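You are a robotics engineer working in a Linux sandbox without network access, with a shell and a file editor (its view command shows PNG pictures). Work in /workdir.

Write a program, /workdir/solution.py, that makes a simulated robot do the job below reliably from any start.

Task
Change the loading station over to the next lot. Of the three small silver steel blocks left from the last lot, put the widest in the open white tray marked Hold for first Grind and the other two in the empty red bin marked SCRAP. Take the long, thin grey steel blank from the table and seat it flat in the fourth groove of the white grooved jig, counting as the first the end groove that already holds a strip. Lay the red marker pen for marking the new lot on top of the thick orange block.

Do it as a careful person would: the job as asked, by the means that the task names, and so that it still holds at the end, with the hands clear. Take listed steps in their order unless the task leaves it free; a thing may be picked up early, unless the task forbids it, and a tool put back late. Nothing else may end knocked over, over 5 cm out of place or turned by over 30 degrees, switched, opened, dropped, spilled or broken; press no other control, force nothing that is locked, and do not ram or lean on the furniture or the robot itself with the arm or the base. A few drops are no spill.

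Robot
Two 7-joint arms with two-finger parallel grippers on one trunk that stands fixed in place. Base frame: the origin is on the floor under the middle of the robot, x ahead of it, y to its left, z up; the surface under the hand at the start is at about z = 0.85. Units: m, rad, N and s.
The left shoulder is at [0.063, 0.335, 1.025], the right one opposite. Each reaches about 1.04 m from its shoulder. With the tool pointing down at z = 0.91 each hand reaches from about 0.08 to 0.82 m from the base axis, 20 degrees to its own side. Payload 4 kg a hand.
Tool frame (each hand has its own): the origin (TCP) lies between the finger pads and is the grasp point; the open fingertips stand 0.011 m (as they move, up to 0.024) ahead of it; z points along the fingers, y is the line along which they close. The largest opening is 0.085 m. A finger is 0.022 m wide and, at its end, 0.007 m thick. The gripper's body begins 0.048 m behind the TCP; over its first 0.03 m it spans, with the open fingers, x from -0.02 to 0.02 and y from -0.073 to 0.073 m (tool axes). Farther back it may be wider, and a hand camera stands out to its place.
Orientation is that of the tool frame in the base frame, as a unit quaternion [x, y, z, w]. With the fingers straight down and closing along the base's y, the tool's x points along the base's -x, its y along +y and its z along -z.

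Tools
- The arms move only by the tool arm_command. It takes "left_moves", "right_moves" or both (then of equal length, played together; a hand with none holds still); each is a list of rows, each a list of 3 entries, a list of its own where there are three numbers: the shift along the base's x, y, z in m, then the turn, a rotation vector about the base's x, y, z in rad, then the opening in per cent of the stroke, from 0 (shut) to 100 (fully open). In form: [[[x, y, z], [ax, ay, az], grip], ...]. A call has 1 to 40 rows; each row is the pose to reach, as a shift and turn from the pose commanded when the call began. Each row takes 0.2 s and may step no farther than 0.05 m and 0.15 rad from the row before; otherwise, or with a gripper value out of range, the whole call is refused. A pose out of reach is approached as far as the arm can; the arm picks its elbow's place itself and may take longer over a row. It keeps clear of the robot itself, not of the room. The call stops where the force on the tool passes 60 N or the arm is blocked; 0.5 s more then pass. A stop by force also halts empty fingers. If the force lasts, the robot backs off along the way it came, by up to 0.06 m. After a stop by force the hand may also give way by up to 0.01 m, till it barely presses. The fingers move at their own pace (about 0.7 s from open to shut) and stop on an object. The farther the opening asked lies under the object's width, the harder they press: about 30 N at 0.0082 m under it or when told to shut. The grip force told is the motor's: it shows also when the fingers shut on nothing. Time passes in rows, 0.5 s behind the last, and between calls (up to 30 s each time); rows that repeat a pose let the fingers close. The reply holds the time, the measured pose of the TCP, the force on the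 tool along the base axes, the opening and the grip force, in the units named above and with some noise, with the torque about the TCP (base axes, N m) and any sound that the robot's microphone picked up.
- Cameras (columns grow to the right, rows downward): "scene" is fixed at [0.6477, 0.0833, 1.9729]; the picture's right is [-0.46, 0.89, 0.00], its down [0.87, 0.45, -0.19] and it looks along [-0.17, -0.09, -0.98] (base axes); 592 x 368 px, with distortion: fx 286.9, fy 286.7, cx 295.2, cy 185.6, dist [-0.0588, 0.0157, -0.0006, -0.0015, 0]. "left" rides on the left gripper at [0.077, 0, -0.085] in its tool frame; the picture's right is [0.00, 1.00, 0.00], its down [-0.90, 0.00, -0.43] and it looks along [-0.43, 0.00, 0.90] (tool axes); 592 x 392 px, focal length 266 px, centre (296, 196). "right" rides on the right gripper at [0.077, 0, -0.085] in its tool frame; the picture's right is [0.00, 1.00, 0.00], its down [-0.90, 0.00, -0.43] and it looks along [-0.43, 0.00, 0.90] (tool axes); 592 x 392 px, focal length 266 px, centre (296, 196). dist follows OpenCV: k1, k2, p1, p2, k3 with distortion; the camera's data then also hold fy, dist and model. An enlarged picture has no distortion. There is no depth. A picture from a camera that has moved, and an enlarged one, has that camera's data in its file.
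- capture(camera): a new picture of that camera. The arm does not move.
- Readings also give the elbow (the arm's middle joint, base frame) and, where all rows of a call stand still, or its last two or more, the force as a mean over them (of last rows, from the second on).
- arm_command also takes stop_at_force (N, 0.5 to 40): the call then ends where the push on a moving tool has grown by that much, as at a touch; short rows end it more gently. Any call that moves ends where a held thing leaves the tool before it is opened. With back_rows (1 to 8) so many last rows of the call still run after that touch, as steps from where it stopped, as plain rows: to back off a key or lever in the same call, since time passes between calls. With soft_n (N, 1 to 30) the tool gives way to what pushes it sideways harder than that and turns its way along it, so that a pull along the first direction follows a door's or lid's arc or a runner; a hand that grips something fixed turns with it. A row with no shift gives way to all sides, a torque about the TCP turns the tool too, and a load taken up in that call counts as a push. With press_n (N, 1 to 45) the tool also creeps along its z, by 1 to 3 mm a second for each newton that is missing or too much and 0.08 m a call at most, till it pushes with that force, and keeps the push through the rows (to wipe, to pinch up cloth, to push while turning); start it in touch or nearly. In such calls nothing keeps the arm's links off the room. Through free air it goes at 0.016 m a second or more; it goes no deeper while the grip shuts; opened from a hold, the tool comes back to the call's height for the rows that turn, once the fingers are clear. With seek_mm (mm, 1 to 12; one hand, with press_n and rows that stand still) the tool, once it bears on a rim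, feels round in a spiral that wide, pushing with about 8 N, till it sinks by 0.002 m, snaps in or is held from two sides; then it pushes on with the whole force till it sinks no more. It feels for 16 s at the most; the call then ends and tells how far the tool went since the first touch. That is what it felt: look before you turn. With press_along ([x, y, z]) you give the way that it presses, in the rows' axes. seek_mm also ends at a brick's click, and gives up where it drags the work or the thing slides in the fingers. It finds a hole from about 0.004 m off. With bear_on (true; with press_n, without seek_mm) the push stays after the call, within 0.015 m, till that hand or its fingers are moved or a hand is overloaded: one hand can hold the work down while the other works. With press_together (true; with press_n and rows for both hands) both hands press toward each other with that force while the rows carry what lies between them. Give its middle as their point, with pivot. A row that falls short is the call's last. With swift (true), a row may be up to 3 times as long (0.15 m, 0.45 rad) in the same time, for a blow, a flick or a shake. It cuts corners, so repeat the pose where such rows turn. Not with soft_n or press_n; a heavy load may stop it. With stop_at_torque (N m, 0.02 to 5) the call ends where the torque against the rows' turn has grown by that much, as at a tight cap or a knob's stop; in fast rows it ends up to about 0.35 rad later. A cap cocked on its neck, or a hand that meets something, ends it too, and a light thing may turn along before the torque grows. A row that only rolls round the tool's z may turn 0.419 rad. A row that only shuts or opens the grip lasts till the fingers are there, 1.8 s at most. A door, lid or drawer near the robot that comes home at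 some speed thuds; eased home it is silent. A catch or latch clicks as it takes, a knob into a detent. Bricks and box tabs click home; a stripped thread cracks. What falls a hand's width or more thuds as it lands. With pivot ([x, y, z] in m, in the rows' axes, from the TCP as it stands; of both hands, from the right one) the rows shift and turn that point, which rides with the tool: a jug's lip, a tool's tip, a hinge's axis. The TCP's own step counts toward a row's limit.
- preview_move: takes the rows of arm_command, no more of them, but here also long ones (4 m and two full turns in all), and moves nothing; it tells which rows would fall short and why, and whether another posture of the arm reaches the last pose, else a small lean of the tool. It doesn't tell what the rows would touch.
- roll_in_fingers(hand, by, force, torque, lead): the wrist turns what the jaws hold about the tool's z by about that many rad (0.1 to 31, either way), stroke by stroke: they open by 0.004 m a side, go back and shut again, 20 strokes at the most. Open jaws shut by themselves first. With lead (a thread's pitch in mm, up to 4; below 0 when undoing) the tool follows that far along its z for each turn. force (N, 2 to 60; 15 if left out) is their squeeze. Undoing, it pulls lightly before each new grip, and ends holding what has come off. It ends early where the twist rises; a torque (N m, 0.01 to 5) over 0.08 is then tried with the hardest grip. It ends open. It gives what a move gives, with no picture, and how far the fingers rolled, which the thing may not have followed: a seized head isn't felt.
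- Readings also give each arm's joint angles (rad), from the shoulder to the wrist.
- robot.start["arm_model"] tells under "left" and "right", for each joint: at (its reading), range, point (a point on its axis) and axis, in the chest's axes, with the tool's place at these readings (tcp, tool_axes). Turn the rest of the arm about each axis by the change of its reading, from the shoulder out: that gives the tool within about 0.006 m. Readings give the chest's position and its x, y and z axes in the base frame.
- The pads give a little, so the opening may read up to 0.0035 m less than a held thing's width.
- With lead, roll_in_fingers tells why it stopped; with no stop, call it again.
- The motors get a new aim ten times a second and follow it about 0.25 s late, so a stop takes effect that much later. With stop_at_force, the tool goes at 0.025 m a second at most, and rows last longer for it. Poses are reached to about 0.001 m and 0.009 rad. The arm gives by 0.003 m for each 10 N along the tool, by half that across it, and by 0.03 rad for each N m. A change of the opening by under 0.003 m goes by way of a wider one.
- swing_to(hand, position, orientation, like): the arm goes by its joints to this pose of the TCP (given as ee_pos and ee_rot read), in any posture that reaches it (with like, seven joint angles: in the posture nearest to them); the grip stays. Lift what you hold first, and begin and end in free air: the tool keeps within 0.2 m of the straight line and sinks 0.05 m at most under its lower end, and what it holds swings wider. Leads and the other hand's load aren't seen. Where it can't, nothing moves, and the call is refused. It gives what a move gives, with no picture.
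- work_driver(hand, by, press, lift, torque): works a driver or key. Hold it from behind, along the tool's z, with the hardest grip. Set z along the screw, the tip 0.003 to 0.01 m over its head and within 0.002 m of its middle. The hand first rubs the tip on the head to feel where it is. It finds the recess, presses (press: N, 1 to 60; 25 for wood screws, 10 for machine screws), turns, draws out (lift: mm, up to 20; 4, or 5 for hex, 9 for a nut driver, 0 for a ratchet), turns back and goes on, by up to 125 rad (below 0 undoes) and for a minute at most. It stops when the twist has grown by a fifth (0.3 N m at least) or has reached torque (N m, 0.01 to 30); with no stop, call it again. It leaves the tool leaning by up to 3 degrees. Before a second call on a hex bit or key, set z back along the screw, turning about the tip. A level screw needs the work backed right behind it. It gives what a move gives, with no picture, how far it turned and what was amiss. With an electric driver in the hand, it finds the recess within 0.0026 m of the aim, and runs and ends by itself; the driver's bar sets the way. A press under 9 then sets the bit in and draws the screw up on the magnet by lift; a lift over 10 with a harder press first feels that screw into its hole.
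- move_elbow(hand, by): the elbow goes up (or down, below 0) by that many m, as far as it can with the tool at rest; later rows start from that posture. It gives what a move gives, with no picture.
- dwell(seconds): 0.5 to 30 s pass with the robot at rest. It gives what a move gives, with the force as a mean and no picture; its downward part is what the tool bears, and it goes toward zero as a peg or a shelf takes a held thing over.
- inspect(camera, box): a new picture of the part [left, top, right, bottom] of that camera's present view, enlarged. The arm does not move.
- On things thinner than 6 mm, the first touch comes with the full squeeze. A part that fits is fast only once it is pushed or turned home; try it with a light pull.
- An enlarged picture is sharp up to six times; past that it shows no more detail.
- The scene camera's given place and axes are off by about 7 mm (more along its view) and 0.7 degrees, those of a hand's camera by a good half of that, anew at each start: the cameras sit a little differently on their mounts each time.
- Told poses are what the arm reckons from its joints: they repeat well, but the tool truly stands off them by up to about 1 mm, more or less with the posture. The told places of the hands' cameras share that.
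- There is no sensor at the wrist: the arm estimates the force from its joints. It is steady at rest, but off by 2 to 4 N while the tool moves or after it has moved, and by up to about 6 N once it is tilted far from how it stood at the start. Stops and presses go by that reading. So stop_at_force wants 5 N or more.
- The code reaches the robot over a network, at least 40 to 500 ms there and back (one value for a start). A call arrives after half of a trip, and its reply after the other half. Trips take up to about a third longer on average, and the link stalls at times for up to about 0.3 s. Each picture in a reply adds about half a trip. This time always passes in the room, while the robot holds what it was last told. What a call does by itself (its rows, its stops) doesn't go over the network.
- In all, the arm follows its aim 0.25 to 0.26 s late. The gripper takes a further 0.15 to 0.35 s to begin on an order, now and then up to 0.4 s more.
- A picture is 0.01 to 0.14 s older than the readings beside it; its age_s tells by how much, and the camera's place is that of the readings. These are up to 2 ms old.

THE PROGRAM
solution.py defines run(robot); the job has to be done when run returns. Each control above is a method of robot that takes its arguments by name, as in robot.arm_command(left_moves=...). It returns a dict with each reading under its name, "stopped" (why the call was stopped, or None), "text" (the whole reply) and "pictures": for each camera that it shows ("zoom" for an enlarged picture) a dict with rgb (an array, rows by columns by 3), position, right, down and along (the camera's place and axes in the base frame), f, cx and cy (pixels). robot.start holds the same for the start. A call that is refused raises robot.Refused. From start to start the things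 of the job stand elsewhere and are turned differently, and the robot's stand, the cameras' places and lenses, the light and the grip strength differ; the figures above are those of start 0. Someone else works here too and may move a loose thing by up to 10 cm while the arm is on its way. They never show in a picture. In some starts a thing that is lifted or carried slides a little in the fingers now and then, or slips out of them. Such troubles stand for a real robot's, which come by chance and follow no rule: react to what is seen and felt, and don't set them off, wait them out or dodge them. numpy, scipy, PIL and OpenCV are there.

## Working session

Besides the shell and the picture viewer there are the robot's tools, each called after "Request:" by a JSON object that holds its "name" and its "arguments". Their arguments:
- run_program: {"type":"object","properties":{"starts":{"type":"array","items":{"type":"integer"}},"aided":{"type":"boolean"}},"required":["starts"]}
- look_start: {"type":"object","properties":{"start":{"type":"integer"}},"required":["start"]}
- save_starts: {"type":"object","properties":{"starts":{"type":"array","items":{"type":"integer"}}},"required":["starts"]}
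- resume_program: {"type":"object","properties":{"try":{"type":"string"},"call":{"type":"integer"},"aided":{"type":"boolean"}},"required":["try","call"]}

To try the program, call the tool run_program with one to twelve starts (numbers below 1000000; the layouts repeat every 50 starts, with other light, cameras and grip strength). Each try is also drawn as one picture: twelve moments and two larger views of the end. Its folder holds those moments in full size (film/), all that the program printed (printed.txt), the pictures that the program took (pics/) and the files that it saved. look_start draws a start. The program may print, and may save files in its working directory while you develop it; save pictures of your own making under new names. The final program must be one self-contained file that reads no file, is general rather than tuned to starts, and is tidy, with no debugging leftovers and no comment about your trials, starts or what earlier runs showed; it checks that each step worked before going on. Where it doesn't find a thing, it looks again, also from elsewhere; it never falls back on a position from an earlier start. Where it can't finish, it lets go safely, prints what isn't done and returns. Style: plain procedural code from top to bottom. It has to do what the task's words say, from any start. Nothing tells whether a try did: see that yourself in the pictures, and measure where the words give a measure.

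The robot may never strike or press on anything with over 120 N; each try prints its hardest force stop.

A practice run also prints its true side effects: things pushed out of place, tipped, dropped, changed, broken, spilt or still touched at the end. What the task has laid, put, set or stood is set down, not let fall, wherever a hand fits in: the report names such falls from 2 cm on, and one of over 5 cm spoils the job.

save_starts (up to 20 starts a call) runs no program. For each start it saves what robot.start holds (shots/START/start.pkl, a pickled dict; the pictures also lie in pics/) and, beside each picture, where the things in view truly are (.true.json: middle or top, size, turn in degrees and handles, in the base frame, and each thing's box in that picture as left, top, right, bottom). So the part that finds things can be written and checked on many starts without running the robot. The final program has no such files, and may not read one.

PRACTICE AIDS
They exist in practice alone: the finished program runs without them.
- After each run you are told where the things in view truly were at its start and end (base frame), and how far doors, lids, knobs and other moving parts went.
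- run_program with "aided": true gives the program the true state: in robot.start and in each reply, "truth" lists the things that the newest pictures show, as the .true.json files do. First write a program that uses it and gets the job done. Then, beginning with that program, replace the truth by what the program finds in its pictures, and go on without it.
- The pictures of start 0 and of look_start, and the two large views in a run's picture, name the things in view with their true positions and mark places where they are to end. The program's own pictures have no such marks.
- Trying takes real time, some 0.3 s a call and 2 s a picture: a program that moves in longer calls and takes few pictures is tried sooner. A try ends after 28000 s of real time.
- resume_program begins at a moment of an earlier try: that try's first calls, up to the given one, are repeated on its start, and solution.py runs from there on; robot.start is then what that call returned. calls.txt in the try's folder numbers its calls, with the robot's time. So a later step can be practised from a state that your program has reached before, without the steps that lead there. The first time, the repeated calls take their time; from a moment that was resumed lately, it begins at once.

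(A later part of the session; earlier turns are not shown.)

```bash
cd /workdir && cat p_find.py
```

```text
# ---------------------------------------------------------------- finding the things

# From where the table is searched, in the frame of the jig's first place.
LOOKOUTS = [(-0.12, -0.1), (-0.12, 0.14), (-0.12, 0.36), (0.06, 0.36), (0.06, 0.1), (0.08, -0.1), (0.22, 0.44)]
TABLE_EDGE = -0.24

# Where the search for the large things begins, in the same frame.
NEIGHBOURS = [("bin", 0.17, -0.07, np.pi / 2), ("orange block", 0.02, 0.18, 0), ("tray", 0.28, 0.42, np.pi / 2)]

# What a small thing can lie on, and how high that is.
SURFACES = {"table": TABLE, "jig": TABLE + 0.056, "orange block": TABLE + 0.05,
            "tray": TABLE + 0.0035, "bin": TABLE + 0.0035}


def own_parts(cell, hand):
    """The corners of the fingers and of the load, which the hand's camera sees."""
    stance, half, load = cell[hand]["stance"], cell[hand]["gap"] / 2, cell[hand]["load"]
    tips = 1.8 * (2 * half) ** 2
    parts = [[(0.013, half - 0.002, half + 0.012, tips - 0.002), (0.015, half - 0.002, half + 0.02, tips + 0.04)],
             [(0.021, half, half + 0.03, tips + 0.034), (0.021, 0, 0.08, 0.09)]]
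    bodies = [[(x, side * y, z) for width, inner, outer, z in part for x in (-width, width) for y in (inner, outer)]
              for part in parts for side in (-1, 1)]
    if load:
        bodies.append(load_points(load, 0.003, SHAPES[load["name"]]["level"]))
    return [stance[:3] + hand_turn(stance).apply(body) for body in bodies]


def box_corners(box):
    pose, length, width, top = box
    return place(pose, [(x, y, z) for x in (-length, length) for y in (-width, width) for z in (TABLE, top)])


def table_cover(cell):
    """The corners of the large things, whose edges must not be taken for a small thing's."""
    fixed = [box_corners(box) for box in boxes(cell, leave_out=cell["things"])]
    return fixed + [np.vstack([box_corners(box) for box in solids(name, pose)])
                    for name, pose in cell["things"].items() if name in LARGE]


def look(cell, hand, box=None):
    if box is None:
        picture = cell["robot"].capture(camera=hand)["pictures"][hand]
    else:
        picture = cell["robot"].inspect(camera=hand, box=box)["pictures"]["zoom"]
    return masked(make_view(picture, cell[hand]["mount"]), own_parts(cell, hand))


def holder(cell):
    """The hand that holds something, if one does."""
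    return next((hand for hand in SIDE if cell[hand]["load"]), None)


def hands_for(*points):
    """Both hands, first the one that has less far to reach."""
    return sorted(SIDE, key=lambda hand: max(np.linalg.norm(point[:2] - shoulder(hand)[:2]) for point in points))


def go_over(cell, hands, point, height, yaws, ahead=0.0):
    """Takes the first of the hands that can to where its camera looks at the point, and tells which."""
    for hand in [holder(cell)] if holder(cell) else hands:
        away = outward(hand, point)
        options = [(np.r_[point[:2] + ahead * heading(yaw + turn) - (height + more) * np.sin(tilt) * away,
                          point[2] + (height + more) * np.cos(tilt), yaw + turn, tilt * away],
                    0.03 * abs(tilt) + 0.04 * abs(turn) + 0.3 * more)
                   for yaw in yaws for turn in (0, -0.25, 0.25, -0.5, 0.5)
                   for tilt in (0, 0.15, -0.15, 0.3, -0.3, 0.45) for more in (0, 0.05)]
        opening = cell[hand]["opening"] if cell[hand]["load"] else STROKE
        stance = best_stance(cell, hand, options, hand_points(opening, cell[hand]["load"]), 0.012)
        if stance is not None:
            use(cell, hand)
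            cell[hand]["opening"] = opening
            travel(cell, hand, stance)
            return hand
    return None


def lies_within(cell, surface, point, margin=0.0):
    if surface == "table":
        return local(cell["station"], point)[0] > TABLE_EDGE
    if surface == "jig":
        pose, *half, _ = solids("jig", cell["things"]["jig"])[0]
    else:
        pose, half = cell["things"][surface], np.divide(SHAPES[surface]["size"][:2], 2)
    return (abs(local(pose, point)) + margin < half).all()


def was_there(cell, name, pose):
    """How much a place on the jig looked like the thing before the job began."""
    x, y, turn = relative(cell["things"]["jig"], pose)
    if abs(y - 3 * PITCH) < 0.008 and abs(turn) < 0.05:
        return 1.0
    return max(fit_bar(view, [name], np.r_[place(jig, [x, y, 0])[:2], jig[2] + turn], SURFACES["jig"], 0.003)[0]
               for view, jig in cell["bare jig"])


def seen_near(cell, view, names, centre, half, surface):
    """The things of the names' kind that a view shows on a surface, the surest first, as (score, name, pose).

    Small things that are surely there are noted as being in the hands' way."""
    if names[0] in LARGE:
        return detect(view, names, centre, half)
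    if surface == "table":
        view = masked(view, table_cover(cell))
    elif not lies_within(cell, surface, centre, -max(half)):
        return []
    matches = detect(view, BLOCKS if names[0] in BLOCKS else names, centre, half, SURFACES[surface],
                     30 if surface == "jig" else 8)
    matches = [match for match in matches if lies_within(cell, surface, match[2])]
    if surface == "jig" and names[0] in STEEL:
        matches = [(np.sqrt(score * max(score - was_there(cell, name, pose), 0)), name, pose)
                   for score, name, pose in matches if score > 0.2]
        bridge = across_channel(view, cell["things"]["jig"]) if "blank" in names else None
        if bridge is not None:
            matches = [(0.6, "blank", bridge)] + [match for match in matches if match[0] > 0.6]
        matches = best_apart(matches, 0, 8)
    for score, name, pose in matches[::-1]:
        if surface == "table" and score > SHAPES[name]["sure"]:
            cell["things"][name] = pose
    return matches


def look_closely(cell, hands, names, match, surface, other_side=False):
    """Looks at a match from just above, and follows it till it is squarely in view. Gives it anew, or None."""
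    _, name, pose = match
    shape, side = SHAPES[name], cell["view yaw"] + np.pi
    for _ in range(3):
        yaw = wrapped(pose[2] + shape["view turn"], side, np.pi)
        hand = go_over(cell, hands, np.r_[pose[:2], SURFACES[surface] + shape["size"][2]], shape["view height"],
                       [yaw] if other_side else [yaw, yaw + np.pi], 0.03 * (name in LARGE))
        if hand is None:
            return None
        cell["view yaw"] = cell[hand]["stance"][3]
        matches = seen_near(cell, look(cell, hand, shape["zoom"]), names, pose, (0.13, 0.13), surface)
        matches = [match for match in matches if match[1] in names and match[0] > shape["least"]]
        if not matches:
            return None
        match = max(matches, key=lambda match: match[0] - 3 * min(np.linalg.norm(match[2][:2] - pose[:2]), 0.04))
        if alike(match[2], pose, 0.025, 0.3):
            return match
        pose = match[2]
    return None


def confirm(cell, hands, names, match, surface):
    """Makes sure of a match from close by, and from the other side too where it is faint."""
    match = look_closely(cell, hands, names, match, surface)
    if match is None or match[0] > SHAPES[match[1]]["sure"]:
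        return match
    second = look_closely(cell, hands, names, match, surface, other_side=True)
    if second is None or second[0] > SHAPES[match[1]]["sure"]:
        return second
    x, y, turn = abs(relative(match[2], second[2]))
    same = y < 0.004 and turn < 0.1 and x < 0.1 * SHAPES[match[1]]["size"][0]
    return max(match, second, key=lambda match: match[0]) if same else None


def near_any(pose, places, distance):
    return sum(np.linalg.norm(pose[:2] - other[:2]) < distance for other in places)


def find(cell, names, near, surfaces=("table",), not_at=(), goal=()):
    """Searches for one of the named things, from where it should be outward. Gives name, pose and surface."""
    spots = [near[:2]] + sorted((place(cell["station"], [x, y, 0])[:2] for x, y in LOOKOUTS),
                                key=lambda spot: np.linalg.norm(spot - near[:2]))
    for yaw in (0, np.pi):
        tried = list(not_at)
        for spot in spots:
            hand = go_over(cell, hands_for(spot), np.r_[spot, TABLE], 0.18, [yaw])
            if hand is None:
                continue
            view = look(cell, hand)
            if "marker" not in names:
                seen_near(cell, view, ["marker"], spot, (0.2, 0.25), "table")
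            sights = [(match, surface) for surface in surfaces
                      for match in seen_near(cell, view, names, spot, (0.2, 0.25), surface)
                      if match[0] > 0.8 * SHAPES[match[1]]["least"] and not near_any(match[2], tried, 0.015)]
            sights.sort(key=lambda sight: -sight[0][0] * (1 if sight[0][1] in names else 0.4))
            for match, surface in sights[:3]:
                tried.append(match[2])
                match = confirm(cell, hands_for(match[2], *goal), names, match, surface)
                if match and not near_any(match[2], not_at, 0.015):
                    return match[1], match[2], surface
        surfaces = SURFACES if names[0] not in LARGE else surfaces
    raise LookupError(f"found no {'block' if names[0] in BLOCKS else names[0]}")


def locate(cell, name, guess):
    """Brings the pose of one of the large things up to date."""
    match = confirm(cell, hands_for(guess), [name], (0, name, guess), "table")
    pose = match[2] if match else find(cell, [name], guess)[1]
    cell["things"][name] = np.r_[pose[:2], wrapped(pose[2], guess[2], np.radians(SHAPES[name]["period"]))]


def still_there(cell, view, name):
    """Whether the view shows one of the large things where it is thought to stand."""
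    pose = cell["things"][name]
    return any(score > 0.35 and alike(found, pose, 0.008, 0.05)
               for score, _, found in seen_near(cell, view, [name], pose, (0.13, 0.13), "table")[:1])


def calibrate_hand(cell, hand):
    """Shows the jig to a hand's camera from two sides, and so finds how it sits on its mount."""
    views, poses = [], []
    for turn, shift in ((0, -0.04), (np.pi, 0.02)):
        point = place(cell["things"]["jig"], [0, shift, SURFACES["jig"]])
        if not go_over(cell, [hand], point, 0.12, [wrapped(cell["things"]["jig"][2], 0, np.pi) + turn]):
            return False
        views.append(look(cell, hand))
        matches = search(views[-1], ["jig"], point, (0.15, 0.15), count=3)
        fits = [calibrate(views[-1:], [pose]) for _, _, pose in matches]
        if not fits:
            return False
        poses.append(max(fits, key=lambda fit: fit[2])[1])
    mount, jig, share = calibrate(views, poses)
    if share < 0.7:
        return False
    cell[hand]["mount"], cell["things"]["jig"] = mount, jig
    cell["bare jig"] += [(mounted(view, mount), jig) for view in views]
    return True


def wide_views(cell):
    """Views of the table from high up: first from where the hands are, then from other places."""
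    for hand in SIDE:
        yield look(cell, hand)
    for x, y in ((0.36, -0.15), (0.45, -0.3), (0.3, 0.05), (0.45, 0.05)):
        move(cell, "left", np.array([0.38, 0.65, 1.1, 1.5, 0, 0]))
        move(cell, "right", np.array([x, y, 1.1, -0.6, 0, 0]))
        yield look(cell, "right")


def face_screws(cell):
    """Turns the orange block's frame so that its screws lie on the side of -y."""
    pose, view = cell["things"]["orange block"], look(cell, min(SIDE, key=lambda hand: abs(cell[hand]["stance"][1])))
    heads = [place(pose, [(x + dx, y + dy, SURFACES["orange block"] + 0.002) for x in (-0.06, 0.06)
                          for dx in (-0.003, 0, 0.003) for dy in (-0.003, 0, 0.003)]) for y in (-0.01, 0.01)]
    pose[2] += np.pi * np.argmin([colour_along(view, "warm", points).mean() for points in heads])


def survey(cell):
    """Finds the jig, calibrates the hands' cameras on it, and finds the large things round it."""
    for view in wide_views(cell):
        matches = search(view, ["jig"], (0.45, -0.1), (0.25, 0.4), count=3)
        fits = [calibrate([view], [pose]) for _, _, pose in matches]
        _, jig, share = max(fits, key=lambda fit: fit[2], default=(None, None, 0))
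        if share > 0.5:
            cell["station"] = cell["things"]["jig"] = jig
            if all(calibrate_hand(cell, hand) or calibrate_hand(cell, hand) for hand in ("left", "right")):
                break
    else:
        raise LookupError("found no jig")
    cell["station"] = cell["things"]["jig"]
    for name, x, y, turn in NEIGHBOURS:
        locate(cell, name, np.r_[place(cell["station"], [x, y, 0])[:2], cell["station"][2] + turn])
        if name == "orange block":
            face_screws(cell)
```

```bash
cd /workdir && cat p_job.py
```

```text
# ---------------------------------------------------------------- picking up and setting down
# A load's pose is that of the thing in the level frame of the stance that holds it.

CORNER = 0.011          # half the width of a fingertip
PINCH_LEAN = -0.3       # flat fingertips ride over a thin strip; their corners hold it


def ahead_of(stance, x, y=0.0, z=0.0):
    return stance + np.r_[place([0, 0, stance[3]], [x, y, z]), 0, 0, 0]


def plan_grasp(cell, hand, name, pose, surface):
    """A stance from which the fingers can close on the thing, their opening, and how it will then lie in them."""
    (length, width, _), base, spot = SHAPES[name]["size"], SURFACES[surface], pose
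    ways = [(0, length, width, 0.016, 0.006), (0, length, width, 0.008, 0.002)]
    leans, shifts, rise, middle = (0, 0.2, -0.2), (0, 0.006, -0.006), 0.002, 0
    if name in BLOCKS:
        ways.insert(1, (np.pi / 2, width, length, 0.012, 0.003))
    elif name == "marker":
        shifts = (0, 0.015, -0.015, 0.03, -0.03)
    else:
        leans, shifts, rise, middle = (PINCH_LEAN,), (0, -0.02, 0.02, -0.04), 0, -0.003
        x, y, turn = relative(cell["things"]["jig"], pose)
        if surface == "jig" and abs(turn) < 0.45 and abs(x) < 0.05:
            # The jig's cross channel leaves room for the fingertips.
            y -= x * np.tan(turn)
            if abs(wrapped(y, 0, PITCH)) + length / 2 * abs(turn) < 0.004:
                base, y = GROOVE_FLOOR, y - wrapped(y, 0, PITCH)
            spot, shifts = place(cell["things"]["jig"], [0, y, 0]), (0,)
    below = [surface] if surface in ("jig", "orange block") else []
    for turn, extent, span, play, least in ways:
        options = [(ahead_of(np.r_[spot[:2], base, yaw, lean * heading(yaw)], middle + shift, 0,
                             rise + CORNER * abs(np.sin(lean))),
                    0.8 * abs(shift) + 0.04 * abs(lean) + 0.2 * (spot[:2] - pose[:2]) @ heading(yaw))
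                   for yaw in pose[2] + turn + np.array([0, np.pi]) for shift in shifts for lean in leans]
        stance = best_stance(cell, hand, options, hand_points(span + play), least, [name, *below])
        if stance is not None:
            load = {"name": name, "span": span, "extent": extent, "hang": stance[2] - base,
                    "pose": np.r_[local(stance[[0, 1, 3]], pose)[0], 0, 0], "lean": stance[4:] @ heading(stance[3])}
            return stance, span + play, load
    return None


def marker_shift(view, pose, base):
    """How far along its axis the marker lies from the pose, going by its red cap; None if it is not there."""
    along = np.arange(-0.1, 0.1005, 0.001)
    warm = colour_along(view, "warm", place(pose, np.c_[along, 0 * along, 0 * along + base + 0.017]))
    fits = [(np.mean([warm[(along > shift + start) & (along < shift + end)].mean() * sign
                      for start, end, sign in ((0.025, 0.04, 1), (0.004, 0.017, -1), (-0.056, -0.04, -1))]), shift)
            for shift in np.arange(-0.03, 0.0305, 0.001)]
    best = max(fits)[0]
    return np.median([shift for fit, shift in fits if fit > best - 0.01]) if best > 0.2 else None


def slide_out(cell, hand):
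    """Draws a load that reaches under the orange block out from under it."""
    stance, load = cell[hand]["stance"], cell[hand]["load"]
    slab = solids("orange block", cell["things"]["orange block"])
    if clearance([stance], load_points(load), slab)[0] < 0.002:
        options = [(ahead_of(stance, *distance * heading(angle), 0.002), distance)
                   for distance in np.arange(0.01, 0.1, 0.01) for angle in np.arange(8) * np.pi / 4]
        free = best_stance(cell, hand, options, hand_points(cell[hand]["gap"], load), 0.004)
        if free is not None:
            move(cell, hand, free, step=0.005)


def plan_drag(cell, hand, name, pose, surface):
    """Two stances between which shut fingers draw a thing to where they can grasp it; None if there are none."""
    (length, width, height), points = SHAPES[name]["size"], hand_points(0)
    body = np.array([(x, y, 0) for x in np.linspace(-0.5, 0.5, 15) * length for y in (-width / 2, width / 2)])
    for distance in (0.025, 0.045, 0.07):
        for way in map(heading, pose[2] + np.arange(8) * np.pi / 4):
            goal, shift = pose + np.r_[distance * way, 0], np.r_[distance * way, 0, 0, 0, 0]
            lying = np.r_[pose[:2], SURFACES[surface] + height, pose[2], 0, 0]
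            room = clearance(path_through([lying, lying + shift], 0.01), body, boxes(cell, [name]))
            if room.min() < 0 or room[-1] < 0.008 or not all(lies_within(cell, surface, p) for p in place(goal, body)):
                continue
            options = [(np.r_[lying[:3] + [0, 0, CORNER * tilt], yaw, tilt * way], 0.04 * tilt)
                       for yaw in pose[2] + np.arange(8) * np.pi / 4 for tilt in (0, 0.15, 0.3)]
            stance = best_stance(cell, hand, options, points, 0.002, [name])
            if (stance is not None and best_stance(cell, hand, [(stance + shift, 0)], points, 0.002, [name]) is not None
                    and plan_grasp(cell, hand, name, goal, surface)):
                return stance, stance + shift
    return None


def first_plan(plan, cell, hands, *thing):
    """The first of the hands for which there is a plan, and that plan."""
    plans = ((hand, plan(cell, hand, *thing)) for hand in hands)
    return next((option for option in plans if option[1]), None)


def drag_clear(cell, hand, start, end):
    use(cell, hand)
    cell[hand]["opening"] = 0
    travel(cell, hand, at_height(start, start[2] + 0.028))
    set_fingers(cell, hand, 0)
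    if lower(cell, hand, at_height(start, start[2] - 0.006), 0.002) and cell[hand]["stance"][2] < start[2] + 0.004:
        play(cell, hand, path_through([cell[hand]["stance"], at_height(end, cell[hand]["stance"][2])], 0.003), press_n=8)
    cell["last seen"] = cell[hand]["stance"][:2]
    move(cell, hand, ahead_of(cell[hand]["stance"], 0, 0, 0.025), step=0.008)


def take(cell, hands, name, pose, surface):
    """Picks the thing up, or else draws it away from what is in the fingers' way. Tells whether it is held."""
    cell["things"] = {other: at for other, at in cell["things"].items()
                      if other in LARGE or other == name or not near_any(at, [pose], 0.012)}
    grasp = first_plan(plan_grasp, cell, hands, name, pose, surface)
    if grasp:
        pick_up(cell, grasp[0], *grasp[1], pose, surface)
    else:
        drag = first_plan(plan_drag, cell, hands, name, pose, surface)
        if drag is None:
            raise RuntimeError("neither hand can get at it")
        drag_clear(cell, drag[0], *drag[1])
    return bool(grasp)


def pick_up(cell, hand, stance, opening, load, pose, surface):
    name = load["name"]
    use(cell, hand)
    cell[hand]["opening"] = opening
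    travel(cell, hand, at_height(stance, stance[2] + 0.028))
    set_fingers(cell, hand, opening)
    thin = name == "blank"
    move(cell, hand, at_height(stance, stance[2] + 0.028))
    touched = lower(cell, hand, at_height(stance, stance[2] - 0.006 * thin), 0.002)
    if touched and cell[hand]["stance"][2] > stance[2] + (0.0015 if thin else 0.004):
        raise RuntimeError("a finger came down on something")
    if name == "marker":
        shift = marker_shift(look(cell, hand), pose, SURFACES[surface])
        if shift is None or abs(shift) > 0.012:
            raise RuntimeError("it is not between the fingers")
    if thin:
        load["hang"] += min(cell[hand]["stance"][2] - stance[2], 0) * (surface == "jig")
        play(cell, hand, [at_height(stance, cell[hand]["stance"][2] - 0.0012)])
    if thin and surface == "jig":
        set_fingers(cell, hand, load["span"] + 0.001)
    set_fingers(cell, hand, load["span"] - 0.0055 if thin else 0)
    gap = cell[hand]["gap"]
    if not any(low < gap < high for low, high in SHAPES[name]["gaps"]):
        raise RuntimeError("the fingers did not close on it")
    cell[hand]["load"] = {**load, "least gap": gap - 0.003}
    cell["things"].pop(name, None)
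    if surface == "table":
        slide_out(cell, hand)
    move(cell, hand, ahead_of(cell[hand]["stance"], 0, 0, 0.025), step=0.008)


def carrying_stance(load, pose, base):
    """The stance at which the load lies level at the pose."""
    yaw = pose[2] - load["pose"][2]
    return np.r_[place([*pose[:2], yaw], [*-load["pose"][:2], 0])[:2], base + load["hang"],
                 yaw, load["lean"] * heading(yaw)]


def set_down(cell, hand, stance, clear, slack):
    """Lowers the load from the clear height till it rests, lets go and draws back."""
    move(cell, hand, at_height(stance, clear))
    touched = clear > stance[2] + 0.015 and lower(cell, hand, at_height(stance, stance[2] + 0.01), 0.005)
    touched = touched or lower(cell, hand, at_height(stance, stance[2] - 0.008), 0.0015)
    if not touched or cell[hand]["stance"][2] > stance[2] + slack:
        raise RuntimeError("it did not come to rest where it should")
    let_go(cell, hand)
    move(cell, hand, at_height(stance, stance[2] + 0.02), step=0.008)
    move(cell, hand, at_height(stance, max(clear, stance[2] + 0.04)))


def let_go(cell, hand):
    cell[hand]["load"], cell["last seen"] = None, cell[hand]["stance"][:2]
    set_fingers(cell, hand, cell[hand]["gap"] + 0.008)


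def put_aside(cell, hand):
    """Lays the load on a free part of the table that both hands reach."""
    load = cell[hand]["load"]
    poses = [np.r_[place(cell["station"], [x, y, 0])[:2], cell["station"][2] + turn] for x in (-0.185, -0.155, -0.09)
             for y in np.arange(-0.1, 0.42, 0.03) for turn in (np.pi / 2, -np.pi / 2)]
    options = [(carrying_stance(load, pose, TABLE), 0.05 * abs(pose[1])) for pose in poses]
    stance = best_stance(cell, hand, options, hand_points(0.05, load), 0.005)
    if stance is None:
        raise RuntimeError("there is no room on the table")
    travel(cell, hand, at_height(stance, stance[2] + 0.03))
    set_down(cell, hand, stance, stance[2] + 0.03, 0.015)


def bring(cell, hand, target, plan, beside=None):
    """Takes the load to just above the place that the plan chooses, and looks whether the target is still there.

    It looks from the given step beside the place, or else from where the target's near edge is in view.
    Gives the stance for setting down, and the view."""
    for again in (False, True):
        stance, load = plan(cell, hand, target), cell[hand]["load"]
        if stance is None:
            put_aside(cell, hand)
            raise RuntimeError("the hand cannot get at its place")
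        above = at_height(stance, TABLE + SHAPES[target]["size"][2] + 0.03 + load["hang"])
        corners = np.vstack([box_corners(box) for box in solids(target, cell["things"][target])])
        x, y = beside or (np.clip(local(stance[[0, 1, 3]], corners)[:, 0].min() + 0.083, -0.06, 0.03), 0)
        options = [(ahead_of(above, part * x, y), -0.02 * part) for part in (1, 0.5, 0)]
        lookout = best_stance(cell, hand, options, hand_points(cell[hand]["gap"], load), 0.01)
        travel(cell, hand, above if lookout is None else lookout)
        view = look(cell, hand)
        if again or still_there(cell, view, target):
            return np.r_[stance[:3], cell[hand]["stance"][3:]], view
        locate(cell, target, cell["things"][target])


# ---------------------------------------------------------------- the three kinds of place

def place_within(cell, hand, target):
    """A stance that sets the load on a free part of the floor of the bin or the tray."""
    load, pose = cell[hand]["load"], cell["things"][target]
    away, options = outward(hand, pose), []
    for x in np.arange(-0.06, 0.07, 0.02):
        for y in (0, -0.008, 0.008) if target == "bin" else (0, -0.02, 0.02, -0.04, 0.04):
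            point = place(pose, [x, y, 0])[:2]
            if not near_any(point, cell["put"], 0.035):
                options += [(np.r_[point, SURFACES[target] + load["hang"], yaw, tilt * away],
                             0.02 * np.linalg.norm(tilt * away - load["lean"] * heading(yaw)) + 0.05 * np.hypot(x, y))
                            for yaw in pose[2] + np.arange(4) * np.pi / 2 for tilt in (0, 0.12, -0.12, 0.24, 0.36)]
    return best_stance(cell, hand, options, hand_points(cell[hand]["gap"] + 0.008, {**load, "hang": 0}), 0.004)


def put_in(cell, hand, target):
    """Sets the load down on the floor of the bin or the tray. Tells whether it is there."""
    stance, _ = bring(cell, hand, target, place_within)
    set_down(cell, hand, stance, TABLE + SHAPES[target]["size"][2] + 0.025, 0.018)
    if not still_there(cell, look(cell, hand), target):
        locate(cell, target, cell["things"][target])
    return lies_within(cell, target, cell["last seen"], 0.015)


def place_in_groove(cell, hand, target):
    load = cell[hand]["load"]
    options = [(carrying_stance(load, cell["things"][target] + [0, 0, turn], GROOVE_FLOOR), 0) for turn in (0, np.pi)]
    return best_stance(cell, hand, options, hand_points(0.02, load), 0, [target, "orange block"])


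def refit_jig(cell, view):
    jig, share = fit(view, "jig", cell["things"]["jig"])
    if share < 0.4:
        raise RuntimeError("the jig is not where it was")
    cell["things"]["jig"] = jig


def measure_blank(view, stance, load):
    """How the blank lies in the fingers, going by the half of it that the camera sees."""
    frame, (length, width, height) = stance[[0, 1, 3]], SHAPES["blank"]["size"]
    levels = [stance[2] - load["hang"] + height] * 2
    near_end = max(load["pose"][0] - length / 2, -0.1)
    (_, y, _, _), turn = max(((opposite_edges(view, frame + [0, 0, turn], levels, 0, (near_end + 0.008, -0.016),
                                              width, 0.002), turn) for turn in np.arange(-0.03, 0.031, 0.002)),
                             key=lambda option: option[0][0])
    step = np.linalg.norm(stance[:3] - view["position"]) / view["f"] / 4
    offsets = np.arange(-0.107, -0.025, step)
    ends = sharpness(view, np.r_[place(frame, [0, y, 0])[:2], frame[2] + turn], levels[0], 1, (-0.005, 0.005), offsets)
    ends *= np.exp(-((offsets - near_end) / 0.02) ** 2)
    x = offsets[ends.argmax()] + length / 2 if ends.max() > 0.01 else load["pose"][0]
    return np.array([x, y + x * turn, turn])


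def blank_is_seated(cell, hand):
    """Looks whether the blank lies along the fourth groove and covers no part of its rim."""
    jig = cell["things"]["jig"]
    hand = go_over(cell, [hand, *SIDE], np.r_[jig[:2], GROOVE_FLOOR], 0.1, [jig[2], jig[2] + np.pi]) or hand
    view = look(cell, hand, WIDE)
    refit_jig(cell, view)
    jig = cell["things"]["jig"]
    pose = across_channel(view, jig)
    if pose is None or abs(local(jig, pose)[1]) > 0.002:
        return False
    edges = trace(view, "jig", jig, TABLE, 0.002)
    shown, whole = edges["points"][abs(misfit(view, jig, edges) - 0.0002) < 0.00075], outline(view, "jig", jig, TABLE)[0]
    return (abs(whole[:, 1]) < 0.008).sum() - (abs(shown[:, 1]) < 0.008).sum() < 3


def seat_blank(cell, hand, target):
    """Sets the blank into the fourth groove. Tells whether it lies in it."""
    # Over the plain ridge beside the groove, one picture shows both the jig and how the blank lies in the fingers.
    stance, view = bring(cell, hand, target, place_in_groove, (0.03, PITCH / 2))
    load = cell[hand]["load"]
    load["pose"] = measure_blank(view, cell[hand]["stance"], load)
    for rise in (0.02, 0.015):
        refit_jig(cell, view)
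        jig = cell["things"]["jig"]
        stance = carrying_stance(load, np.r_[jig[:2], wrapped(jig[2], stance[3], np.pi)], GROOVE_FLOOR)
        move(cell, hand, at_height(stance, stance[2] + rise), step=0.01)
        view = look(cell, hand) if rise > 0.018 else None
    set_down(cell, hand, stance, stance[2] + 0.015, 0.013)
    return blank_is_seated(cell, hand)


def place_on_top(cell, hand, target):
    """A stance that lays the marker along the top of the orange block, beside its screws."""
    load, pose = cell[hand]["load"], cell["things"][target]
    options = [(carrying_stance(load, np.r_[place(pose, [0, 0.009, 0])[:2], pose[2] + turn], SURFACES[target]), 0)
               for turn in (0, np.pi)]
    return best_stance(cell, hand, options, hand_points(0.028, load), 0.002, [target])


def lay_on(cell, hand, target):
    """Lays the marker on the orange block. Tells whether it stays well within its top."""
    stance, _ = bring(cell, hand, target, place_on_top)
    set_down(cell, hand, stance, stance[2] + 0.025, 0.012)
    cell["robot"].dwell(seconds=2)
    match = confirm(cell, [hand, *SIDE], ["marker"], (0, "marker", cell["things"][target]), target)
    return match is not None and lies_within(cell, target, match[2], 0.01)


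# ---------------------------------------------------------------- the job

# What is moved, where the search for it begins (from the jig), where it goes and how it is put there.
STEPS = [("put the widest block in the tray", ["block 20"], (0.06, 0.36), "tray", put_in),
         ("put the second block in the bin", ["block 10", "block 5"], (-0.16, -0.04), "bin", put_in),
         ("put the third block in the bin", ["block 10", "block 5"], (-0.16, -0.04), "bin", put_in),
         ("seat the blank in the fourth groove", ["blank"], (-0.14, 0.28), "jig", seat_blank),
         ("lay the marker on the orange block", ["marker"], (-0.1, 0.33), "orange block", lay_on)]


def back_off(cell):
    """After a mishap, frees empty fingers, raises a hand that is low and straightens a twisted arm."""
    for hand in SIDE:
        try:
            if not cell[hand]["load"] and cell[hand]["opening"] < cell[hand]["gap"] - 0.002:
                set_fingers(cell, hand, cell[hand]["gap"] + 0.008)
            stance = cell[hand]["stance"]
            if stance[2] < TABLE + 0.13:
                move(cell, hand, at_height(stance, stance[2] + 0.02), step=0.01)
            straighten(cell, hand, 0.9)
        except (RuntimeError, cell["robot"].Refused):
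            continue


def do_step(cell, names, start, target, put):
    """Moves one thing to its place, trying again after a mishap. Gives what went wrong last, or None."""
    cell["last seen"] = place(cell["station"], [*start, 0])[:2]
    surfaces, missed, trouble = ["table"], [], None
    for _ in range(10):
        try:
            if trouble:
                locate(cell, target, cell["things"][target])
            if not holder(cell):
                not_at = cell["put"] + [pose for pose in missed if near_any(pose, missed, 0.01) > 2]
                goal = cell["things"][target]
                name, pose, surface = find(cell, names, cell["last seen"], surfaces, not_at, [goal])
                cell["last seen"] = pose[:2]
                missed.append(pose)
                if not take(cell, hands_for(pose, goal), name, pose, surface):
                    continue
            surfaces, missed = SURFACES, []
            if put(cell, holder(cell), target):
                cell["put"].append(cell["last seen"])
                return None
            trouble = "it is not in its place"
        except (RuntimeError, cell["robot"].Refused) as error:
            trouble = str(error)
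            back_off(cell)
        except LookupError as error:
            return str(error)
    return trouble


def free_hand(cell, hand):
    """Gets rid of what the hand still holds: on a free part of the table, or else on what lies below it."""
    try:
        put_aside(cell, hand)
    except (RuntimeError, cell["robot"].Refused):
        if cell[hand]["load"]:
            lower(cell, hand, at_height(cell[hand]["stance"], TABLE - 0.005), 0.004)
            let_go(cell, hand)
        back_off(cell)


def run(robot):
    cell = {"robot": robot, "things": {}, "put": [], "bare jig": [], "view yaw": 0.0}
    for hand in SIDE:
        cell[hand] = {"opening": STROKE, "load": None, "mount": np.zeros(6), "short of": []}
    note_reply(cell, robot.start)
    steps_left = list(STEPS)
    try:
        survey(cell)
        while steps_left:
            words, *step = steps_left[0]
            trouble = do_step(cell, *step)
            if trouble:
                print(f"Not done: {words} ({trouble}).")
            steps_left.pop(0)
            if holder(cell):
                free_hand(cell, holder(cell))
        for hand in SIDE:
            park(cell, hand)
    except (LookupError, RuntimeError, robot.Refused) as error:
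        back_off(cell)
        for words, *_ in steps_left:
            print(f"Not done: {words} ({error}).")
```

```bash
cd /workdir && cat d_spy.py d_mis.py show.py t3.py t4.py t6.py rep.sh sub.py; ls runs | tail -20; cat runs/031_start19/say.txt | tail -60
```

```text
import pickle, sys, time
NAME={'steel blank':'blank','marker pen':'marker','stop block':'orange block','scrap bin':'bin','parts tray':'tray','fourth jig groove':'jig'}
LOG=[]; OUT=open('say.txt','w'); J={}; TRUE={}
def say(*a): print(*a,file=OUT,flush=True)
def truths(truth):
    T={}
    for t in truth or []:
        if t['name']=='fourth jig groove': J['jig']=np.array(t['top'][:2])
    for t in truth or []:
        n=NAME.get(t['name'])
        if t['name']=='gauge block': n='block %d'%({49:5,54:10,64:20}.get(int(round(sum(t['size'])*1000)),0))
        if n=='tray' and 'jig' in J and np.linalg.norm(np.array(t['centre'][:2])-J['jig']-[0.27,0.42])>0.16: continue
        if n: T[n]=np.r_[t.get('centre',t.get('top'))[:2],np.radians(t['yaw']+(90 if n in('bin','jig','orange block') else 0)),t.get('foot_top_z',[0,0]),t.get('tilt',0)]
    return T
def err(n,p):
    if n not in TRUE: return ''
    d=local(TRUE[n],p)*1000
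    return f'err {d[0]:.1f},{d[1]:.1f}mm {np.degrees(wrapped(p[2]-TRUE[n][2],0,np.pi)):.1f}deg'
class Spy:
    def __init__(s,r): s.r=r; s.start=r.start; s.Refused=r.Refused; s.n=0
    def tell(s,r,h,what):
        s.n+=1
        extra=[l[:70] for l in r['text'].split('\n') if not l.startswith(('left','right','chest','clock','truth'))]
        say(f"#{s.n} {r['clock']} {h[0]} {what}",r[h+'_ee_pos'],'F',r[h+'_contact_force'],'gap',r[h+'_finger_gap'],r[h+'_gripper_force'],'j',np.round(r[h+'_joint angles'],1).tolist(),extra or '')
        return r
    def arm_command(s,**k):
        h='left' if 'left_moves' in k else 'right'
        return s.tell(s.r.arm_command(**k),h,f"{sys._getframe(3).f_code.co_name}/{sys._getframe(4).f_code.co_name}/{sys._getframe(5).f_code.co_name} {len(k[h+'_moves'])}r g{k[h+'_moves'][-1][2]:.0f}")
    def swing_to(s,**k): return s.tell(s.r.swing_to(**k),k['hand'],'SWING')
    def dwell(s,**k): s.n+=1; return s.r.dwell(**k)
    def shot(s,r,cam,key):
        s.n+=1; f=sys._getframe(3); cell=J['cell']
        name=f.f_code.co_name+':'+str(f.f_locals.get('names',f.f_locals.get('target','')))
        T=truths(r.get('truth'))
        for n,p in T.items():
            if n in TRUE and np.linalg.norm(p[:2]-TRUE[n][:2])>0.004 and p[3]<0.8505 and TRUE[n][3]<0.8505: say('   MOVED',n,TRUE[n][:3].round(3),p[:3].round(3))
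        TRUE.update(T)
        LOG.append(dict(name=name,cam=cam,pic=r['pictures'][key],true={n:p.copy() for n,p in TRUE.items()},shown=list(T),things={n:p.copy() for n,p in cell['things'].items()},station=cell.get('station'),
            hand={k:(v.copy() if hasattr(v,'copy') else v) for k,v in cell[cam].items()} if cam in cell else None))
        say(f'#{s.n} PIC {len(LOG)-1} {cam} {name}')
        return r
    def capture(s,**k): return s.shot(s.r.capture(**k),k['camera'],k['camera'])
    def inspect(s,**k): return s.shot(s.r.inspect(**k),k['camera'],'zoom')
_run,_note,_seen,_back,_refit,_cal=run,note_reply,seen_near,back_off,refit_jig,calibrate_hand
def note_reply(cell,reply): J['cell']=cell; _note(cell,reply)
def seen_near(cell,view,names,centre,half,surface):
    t=time.process_time(); m=_seen(cell,view,names,centre,half,surface)
    say(f'   seen {names} on {surface} {time.process_time()-t:.1f}s:',' | '.join(f'{s:.2f} {n} {p.round(3).tolist()} {err(n,p)}' for s,n,p in m[:3]))
    return m
def back_off(cell): say('   TROUBLE',repr(sys.exc_info()[1])); _back(cell)
def refit_jig(cell,view,*a): 
    r=_refit(cell,view,*a); say('   jig',err('jig',cell['things']['jig'])); return r
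def calibrate_hand(cell,hand):
    r=_cal(cell,hand); say('   CAL',hand,r,(cell[hand]['mount']*1000).round(1),err('jig',cell['things']['jig'])); return r
def telling(f):
    def g(*a,**k):
        r=f(*a,**k); say('   RESULT' if r or f.__name__=='put_aside' else '   TROUBLE RESULT',f.__name__,r); return r
    return g
STEPS=[(*s[:-1],telling(s[-1])) for s in STEPS]
put_aside=telling(put_aside); still_there=telling(still_there)
_mb=measure_blank
def measure_blank(view,stance,load):
    r=_mb(view,stance,load)
    say('   HELD',(r*[1000,1000,57.3]).round(2),'plan',(load['pose']*1000).round(1),'true',(relative(stance[[0,1,3]],TRUE['blank'])*[1000,1000,57.3]).round(2) if 'blank' in TRUE else '')
    return r
_play=play
def play(cell,hand,stances,**o):
    try: return _play(cell,hand,stances,**o)
    finally:
        d=cell[hand]['stance']-stances[-1]
        if 0: say('      miss',(np.r_[local([0,0,stances[-1][3]],d),d[2:]]*1000).round(1))
def run(robot):
    TRUE.update(truths(robot.start.get('truth')))
    LOG.extend(dict(name='start',cam=c,pic=p,true=dict(TRUE),shown=list(TRUE),things={},hand=None) for c,p in robot.start['pictures'].items())
    try: _run(Spy(robot))
    finally: pickle.dump(LOG,open('log.pkl','wb'))

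STEPS=[STEPS[3]]
ERR=[(0,0.003,0),(0.005,0,0),(0,0,0.03),(0,-0.0022,0),(0,0.001,-0.02),(0,-PITCH,0),(0.01,0.004,0.15),(0,0,0)]
_sd,_bs=set_down,blank_is_seated
def set_down(cell,hand,stance,clear,slack):
    if stance[2]>0.89 and ERR:
        e=ERR.pop(0); say('   INJECT',e); stance=ahead_of(stance,e[0],e[1])+[0,0,0,e[2],0,0]
    _sd(cell,hand,stance,clear,slack)
def blank_is_seated(cell,hand):
    r=_bs(cell,hand); t=TRUE['blank']
    say('   SEATED',r,'pic',len(LOG)-1,(relative(TRUE['jig'],t)*[1000,1000,57.3]).round(1),t[3:])
    return r and not ERR
import sys,pickle,glob
from mont import mont
L=pickle.load(open(glob.glob('runs/'+sys.argv[1]+'*/log.pkl')[0],'rb'))
a,b=int(sys.argv[2]),int(sys.argv[3])
mont([l['pic']['rgb'][...,::-1].copy() for l in L[a:b]],'pics/a.png',3,float(sys.argv[4]) if len(sys.argv)>4 else 1,[f"{a+i} {l['name']}" for i,l in enumerate(L[a:b])])
print(len(L))
import pickle,sys,glob
from solution import *
from mont import mont
def view_of(l):
    cell={l['cam']:l['hand']}
    return masked(make_view(l['pic'],l['hand']['mount']),own_parts(cell,l['cam']))
if __name__=='__main__':
  ims=[];labs=[]
  rng=np.random.default_rng(0)
  for d in sorted(glob.glob('runs/021*')):
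    L=pickle.load(open(d+'/log.pkl','rb'))
    for i,l in enumerate(L):
        if l['name'].startswith(('bring','put_in')) and 'jig' not in l['name']:
            n=l['name'].split(':')[1]; v=view_of(l); p=l['things'][n]
            def test(p):
                e=trace(v,n,p,TABLE,0.006)
                q,s=fit(v,n,p,reaches=(0.006,0.004))
                e=trace(v,n,q,TABLE,0.004)
                c=(abs(misfit(v,q,e))<0.002).sum() if len(e['points']) else 0
                return c/max(e['shown'],1),e['shown']/e['count'],np.linalg.norm(q[:2]-p[:2])
            wrong=[]
            for k in range(40):
                a=rng.uniform(0,6.28); wrong.append(test(p+np.r_[rng.uniform(0.02,0.1)*heading(a),rng.normal()*0.03])[0])
            print(d[5:],i,l['name'],np.round(test(p),3),'wrong',np.sort(wrong)[-5:].round(2))
            if n!='bin' and l['name'].startswith('bring'):
                im=l['pic']['rgb'][...,::-1].copy(); im[v['free']==0]//=2
                for x,y in project(v,place(p,outline(v,n,p,TABLE)[0])): cv2.circle(im,(int(x),int(y)),1,(0,255,0),-1)
                ims.append(im); labs.append(f'{d[9:]} {i}')
  mont(ims,'pics/a.png',3,0.7,labs)
import pickle,sys,glob
from solution import *
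from mont import mont
from t3 import view_of
CASES=[('020_start2',63),('020_start5',28),('021_start0',31),('021_start2',29),('021_start6',29),('025_start51',16),('025_start53',17),('021_start5',28),('021_start5',29),('021_start5',30)]
def load(r,i):
    return pickle.load(open(f'runs/{r}/log.pkl','rb'))[i]
def top(v,jig,z,res=0.0004,hx=0.11,y0=-0.06,y1=0.06):
    xs=np.arange(-hx,hx,res); ys=np.arange(y1,y0,-res)
    P=np.stack(np.broadcast_arrays(xs[None],ys[:,None],z),-1)
    px=project(v,place(jig,P))
    im=sample(v['rgb'],px); im[~in_view(v,px,0)]*=0.4
    return np.uint8(im[...,::-1].clip(0,255))
if __name__=='__main__':
    ims=[];labs=[]
    for r,i in CASES:
        l=load(r,i); v=view_of(l); jig=l['things']['jig']
        try: jig,share=fit(v,'jig',jig)
        except Exception as e: print(e)
        t=l['true'].get('blank')
        print(r,i,l['name'],l['pic']['rgb'].shape,round(l['pic']['f']),round(share,2),(relative(jig,t)*[1000,1000,57.3]).round(1),t[3:], 'cam',(local(jig,v['position'])*1000).round(), v['position'][2].round(3))
        ims.append(top(v,jig,0.903)); labs.append(f'{r} {i}')
    mont(ims,'pics/a.png',3,1,labs)
from t4 import *
import solution as S
np.set_printoptions(linewidth=250,suppress=True)
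def rim(v,jig):
    e=trace(v,'jig',jig,TABLE,0.002); m=misfit(v,jig,e)*1000; P=e['points']
    k=abs(P[:,1])<0.008
    ends=k&(abs(P[:,0])>0.088); sides=k&~ends
    return f"ends {ends.sum()} {m[ends].round(1)} sides {sides.sum()} worst {np.sort(m[sides])[[0,1,2,-3,-2,-1]].round(1) if sides.sum()>6 else ''}"
if __name__=='__main__':
  for r,i in CASES:
    l=load(r,i); v=view_of(l); jig=l['things']['jig']
    jig,share=fit(v,'jig',jig)
    print(r,i,rim(v,jig))
for d in runs/$1*; do echo "== $d $(grep -c '^#' $d/say.txt) calls"; grep "TROUBLE\|MOVED\|HELD\|CAL.*False\|put_aside\b.*None" $d/say.txt | grep -v still_there | cut -c1-170; done
def sub(path,a,b,n=1):
    s=open(path).read(); assert s.count(a)>=1,(path,a); open(path,'w').write(s.replace(a,b) if n==0 else s.replace(a,b,n))
027_start53
028_start10
028_start3
028_start4
028_start7
028_start8
028_start9
029_start10
029_start11
029_start12
029_start13
029_start14
029_start15
030_start10
031_start16
031_start17
031_start18
031_start19
031_start20
031_start5
   seen ['marker'] on table 0.8s: 0.97 marker [0.435, 0.148, 1.471] err 1.4,0.1mm 0.3deg | 0.48 marker [0.444, 0.233, 4.601] err 86.5,-0.0mm -0.4deg | 0.38 marker [0.428, 0.051, 1.539] err -96.5,-3.4mm 4.2deg
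   seen ['blank'] on table 4.1s: 0.22 blank [0.366, 0.354, 3.078] err -57.8,429.6mm 5.3deg | 0.20 blank [0.339, 0.356, 3.08] err -84.9,426.7mm 5.5deg | 0.08 blank [0.434, 0.105, 1.475] err 48.2,193.6mm -86.5deg
   seen ['blank'] on jig 5.1s: 
   seen ['blank'] on orange block 5.1s: 
   seen ['blank'] on tray 0.0s: 
   seen ['blank'] on bin 0.0s: 
#148 552.3 l move/travel/go_over 6r g100 [0.5469, 0.123, 1.0552] F [-0.2, 0.5, -0.9] gap 0.0851 0.1 j [0.7, 0.6, 0.5, 1.1, -0.3, 1.5, -0.2] 
#149 PIC 51 left find:['blank']
   seen ['marker'] on table 1.3s: 0.81 marker [0.435, 0.147, 1.496] err -0.0,0.3mm 1.7deg | 0.46 marker [0.438, 0.232, 4.677] err 85.3,5.5mm 4.0deg | 0.40 marker [0.39, 0.028, 4.129] err -122.8,32.0mm -27.4deg
   seen ['blank'] on table 5.5s: 0.25 blank [0.443, 0.106, 1.469] err 56.9,196.4mm -86.8deg | 0.23 blank [0.425, 0.099, 1.248] err 40.2,186.7mm 80.5deg | 0.19 blank [0.615, -0.067, 1.568] err 254.2,52.6mm -81.2deg
   seen ['blank'] on jig 6.4s: 0.09 blank [0.493, -0.112, 2.827] err 140.3,-11.3mm -9.0deg | 0.00 blank [0.492, -0.13, 0.0] err 142.4,-29.0mm 9.0deg
   seen ['blank'] on orange block 5.5s: 
   seen ['blank'] on tray 5.8s: 
   seen ['blank'] on bin 0.0s: 
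#150 579.5 l move/travel/park 15r g100 [0.3811, 0.6506, 1.0834] F [-0.5, 0.4, 2.0] gap 0.0851 0.1 j [-0.4, 0.4, 0.7, 1.3, -0.2, 1.5, 1.0] 
#151 582.9 r move/travel/go_over 10r g100 [0.5647, -0.3362, 1.0534] F [0.3, 0.7, 1.0] gap 0.0851 0.1 j [0.2, 0.5, 0.4, 1.2, -0.2, 1.5, 0.2] 
#152 PIC 52 right find:['blank']
   seen ['marker'] on table 0.8s: 0.28 marker [0.58, -0.427, 1.303] err -556.1,-203.9mm -9.3deg | 0.27 marker [0.442, -0.437, 2.117] err -580.1,-67.7mm 37.3deg | 0.00 marker [0.547, -0.438, 0.838] err -569.8,-172.7mm -36.0deg
   seen ['blank'] on table 3.3s: 0.20 blank [0.502, -0.489, 2.749] err 208.8,-381.9mm -13.5deg | 0.18 blank [0.485, -0.436, 2.871] err 183.0,-332.7mm -6.5deg | 0.18 blank [0.498, -0.445, 0.058] err 197.7,-339.5mm 12.3deg
   seen ['blank'] on jig 8.6s: 0.25 blank [0.49, -0.339, -0.006] err 172.6,-236.3mm 8.7deg | 0.24 blank [0.416, -0.304, 0.0] err 94.4,-212.6mm 9.0deg | 0.23 blank [0.49, -0.375, -0.006] err 178.2,-271.4mm 8.7deg
   seen ['blank'] on orange block 5.5s: 
   seen ['blank'] on tray 0.0s: 
   seen ['blank'] on bin 6.0s: 
#153 608.9 r move/travel/park 10r g100 [0.3808, -0.6497, 1.0837] F [0.5, 0.5, -0.3] gap 0.0851 0.0 j [-0.5, 0.3, 0.5, 1.3, -0.2, 1.5, 0.9] 
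#154 613.3 l move/travel/go_over 15r g100 [0.6781, 0.2114, 1.0514] F [0.3, -0.4, -1.5] gap 0.0851 0.1 j [0.4, 0.7, 0.5, 0.9, -0.4, 1.5, -0.0] 
#155 PIC 53 left find:['blank']
   seen ['marker'] on table 1.2s: 0.50 marker [0.617, 0.035, 3.145] err -92.2,-193.2mm -83.8deg | 0.44 marker [0.604, 0.003, 4.765] err -125.8,-182.9mm 9.0deg | 0.38 marker [0.742, 0.332, 3.563] err 216.4,-286.3mm -59.8deg
   seen ['blank'] on table 5.0s: 0.16 blank [0.608, 0.449, 1.568] err 166.6,560.9mm -81.2deg | 0.14 blank [0.618, -0.042, 1.585] err 252.7,77.3mm -80.2deg | 0.11 blank [0.61, 0.399, 1.626] err 176.2,512.3mm -77.8deg
   seen ['blank'] on jig 0.0s: 
   seen ['blank'] on orange block 5.2s: 
   seen ['blank'] on tray 5.9s: 0.26 blank [0.761, 0.062, 0.145] err 378.0,202.6mm 17.3deg | 0.21 blank [0.701, 0.245, 1.574] err 290.4,374.0mm -80.8deg | 0.18 blank [0.705, 0.142, 1.582] err 310.5,273.4mm -80.3deg
   seen ['blank'] on bin 0.0s: 
#156 634.9 l move/travel/go_over 26r g100 [0.3879, 0.0953, 1.054] F [1.4, 0.2, 0.1] gap 0.0851 0.0 j [0.5, 0.2, -0.2, 1.6, 0.0, 1.3, 2.5] 
#157 PIC 54 left find:['marker']
   seen ['marker'] on table 1.2s: 0.95 marker [0.435, 0.147, 1.463] err -0.1,0.3mm -0.2deg | 0.53 marker [0.447, 0.234, 4.604] err 88.0,-3.1mm -0.2deg | 0.41 marker [0.423, 0.021, 4.632] err -126.9,-1.0mm 1.4deg
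#158 640.2 l move/travel/go_over 12r g100 [0.4344, 0.1461, 0.992] F [-0.6, -0.9, -0.2] gap 0.0851 0.0 j [0.6, 0.3, 0.1, 1.7, -0.1, 1.2, 1.3] 
#159 PIC 55 left look_closely:['marker']
   seen ['marker'] on table 0.6s: 0.96 marker [0.435, 0.148, 1.468] err 0.6,0.4mm 0.1deg | 0.45 marker [0.459, 0.229, 4.266] err 84.4,-15.2mm -19.6deg | 0.32 marker [0.407, 0.162, 0.923] err 11.8,29.1mm -31.1deg
#160 642.5 l move/travel/pick_up 4r g40 [0.4348, 0.148, 0.9037] F [-0.5, 0.0, 0.6] gap 0.0338 0.1 j [0.5, 0.4, 0.1, 1.8, -0.1, 0.9, 1.3] 
#161 643.5 l take/do_step/run 2r g40 [0.4348, 0.1479, 0.9041] F [-0.2, 0.1, 0.2] gap 0.0338 0.2 j [0.5, 0.4, 0.1, 1.8, -0.1, 0.9, 1.3] 
#162 644.4 l move/pick_up/take 1r g40 [0.4348, 0.1479, 0.9041] F [-0.5, 0.6, -0.1] gap 0.0338 0.1 j [0.5, 0.4, 0.1, 1.8, -0.1, 0.9, 1.3] 
#163 648.0 l <genexpr>/lower/pick_up 15r g40 [0.4347, 0.1471, 0.8756] F [0.0, -1.0, -0.4] gap 0.0338 0.1 j [0.6, 0.5, 0.1, 1.9, -0.1, 0.8, 1.3] 
#164 PIC 56 left pick_up:
#165 649.9 l take/do_step/run 2r g0 [0.4346, 0.1475, 0.8756] F [0.4, -0.8, -0.6] gap 0.0167 31.8 j [0.6, 0.5, 0.1, 1.9, -0.1, 0.8, 1.3] 
#166 651.3 l move/pick_up/take 4r g0 [0.4343, 0.1473, 0.901] F [-1.5, -1.4, -3.2] gap 0.0167 32.1 j [0.6, 0.4, 0.1, 1.8, -0.1, 0.9, 1.3] 
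#167 655.0 l move/travel/bring 14r g0 [0.493, -0.0498, 0.9553] F [-0.7, 0.6, -1.2] gap 0.0167 31.5 j [0.6, 0.7, -0.2, 1.1, 0.1, 1.3, 2.3] 
#168 PIC 57 left bring:orange block
   seen ['orange block'] on table 0.1s: 0.51 orange block [0.509, -0.066, 0.003] err 0.1,-6.6mm 0.2deg | 0.28 orange block [0.439, -0.062, -0.062] err -69.8,-2.6mm -3.5deg
   RESULT still_there True
#169 656.2 l move/set_down/lay_on 1r g0 [0.51, -0.0485, 0.9514] F [-3.8, 0.1, -0.4] gap 0.0167 31.1 j [0.6, 0.8, -0.2, 1.1, 0.1, 1.3, 2.4] 
#170 657.6 l <genexpr>/lower/set_down 4r g0 [0.5079, -0.0494, 0.9353] F [-0.4, -1.9, 1.0] gap 0.0167 31.4 j [0.6, 0.8, -0.2, 1.1, 0.2, 1.3, 2.4] 
#171 660.1 l <genexpr>/lower/set_down 12r g0 [0.5084, -0.0496, 0.926] F [-0.8, 0.7, 3.0] gap 0.0167 31.6 j [0.6, 0.8, -0.2, 1.1, 0.2, 1.3, 2.4] ['stopped in row 9 (left hand): the force on the tool changed by as much']
#172 661.5 l set_down/lay_on/g 2r g29 [0.5084, -0.0497, 0.926] F [-0.1, 0.3, 1.8] gap 0.0243 0.2 j [0.6, 0.8, -0.2, 1.1, 0.2, 1.3, 2.4] 
#173 662.7 l move/set_down/lay_on 3r g29 [0.5092, -0.0492, 0.9457] F [-2.0, -0.1, -1.7] gap 0.0243 0.0 j [0.6, 0.8, -0.2, 1.1, 0.2, 1.3, 2.4] 
#174 663.6 l move/set_down/lay_on 1r g29 [0.5083, -0.0495, 0.9662] F [1.4, -0.9, -2.1] gap 0.0243 0.0 j [0.6, 0.7, -0.2, 1.0, 0.2, 1.4, 2.4] 
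#176 668.1 l move/travel/go_over 2r g100 [0.5093, -0.0585, 1.0421] F [-1.1, -0.8, 0.1] gap 0.0851 0.0 j [0.6, 0.7, -0.2, 0.8, 0.2, 1.6, 2.4] 
#177 PIC 58 left look_closely:['marker']
   seen ['marker'] on orange block 0.6s: 0.91 marker [0.509, -0.051, -0.011] err 2.0,0.5mm 0.4deg
   RESULT lay_on True
#178 673.6 l move/travel/park 20r g100 [0.3801, 0.6509, 1.0837] F [-1.1, -3.4, -0.6] gap 0.0851 0.0 j [-0.6, 0.3, 0.3, 1.3, -0.1, 1.5, 2.5] 
```

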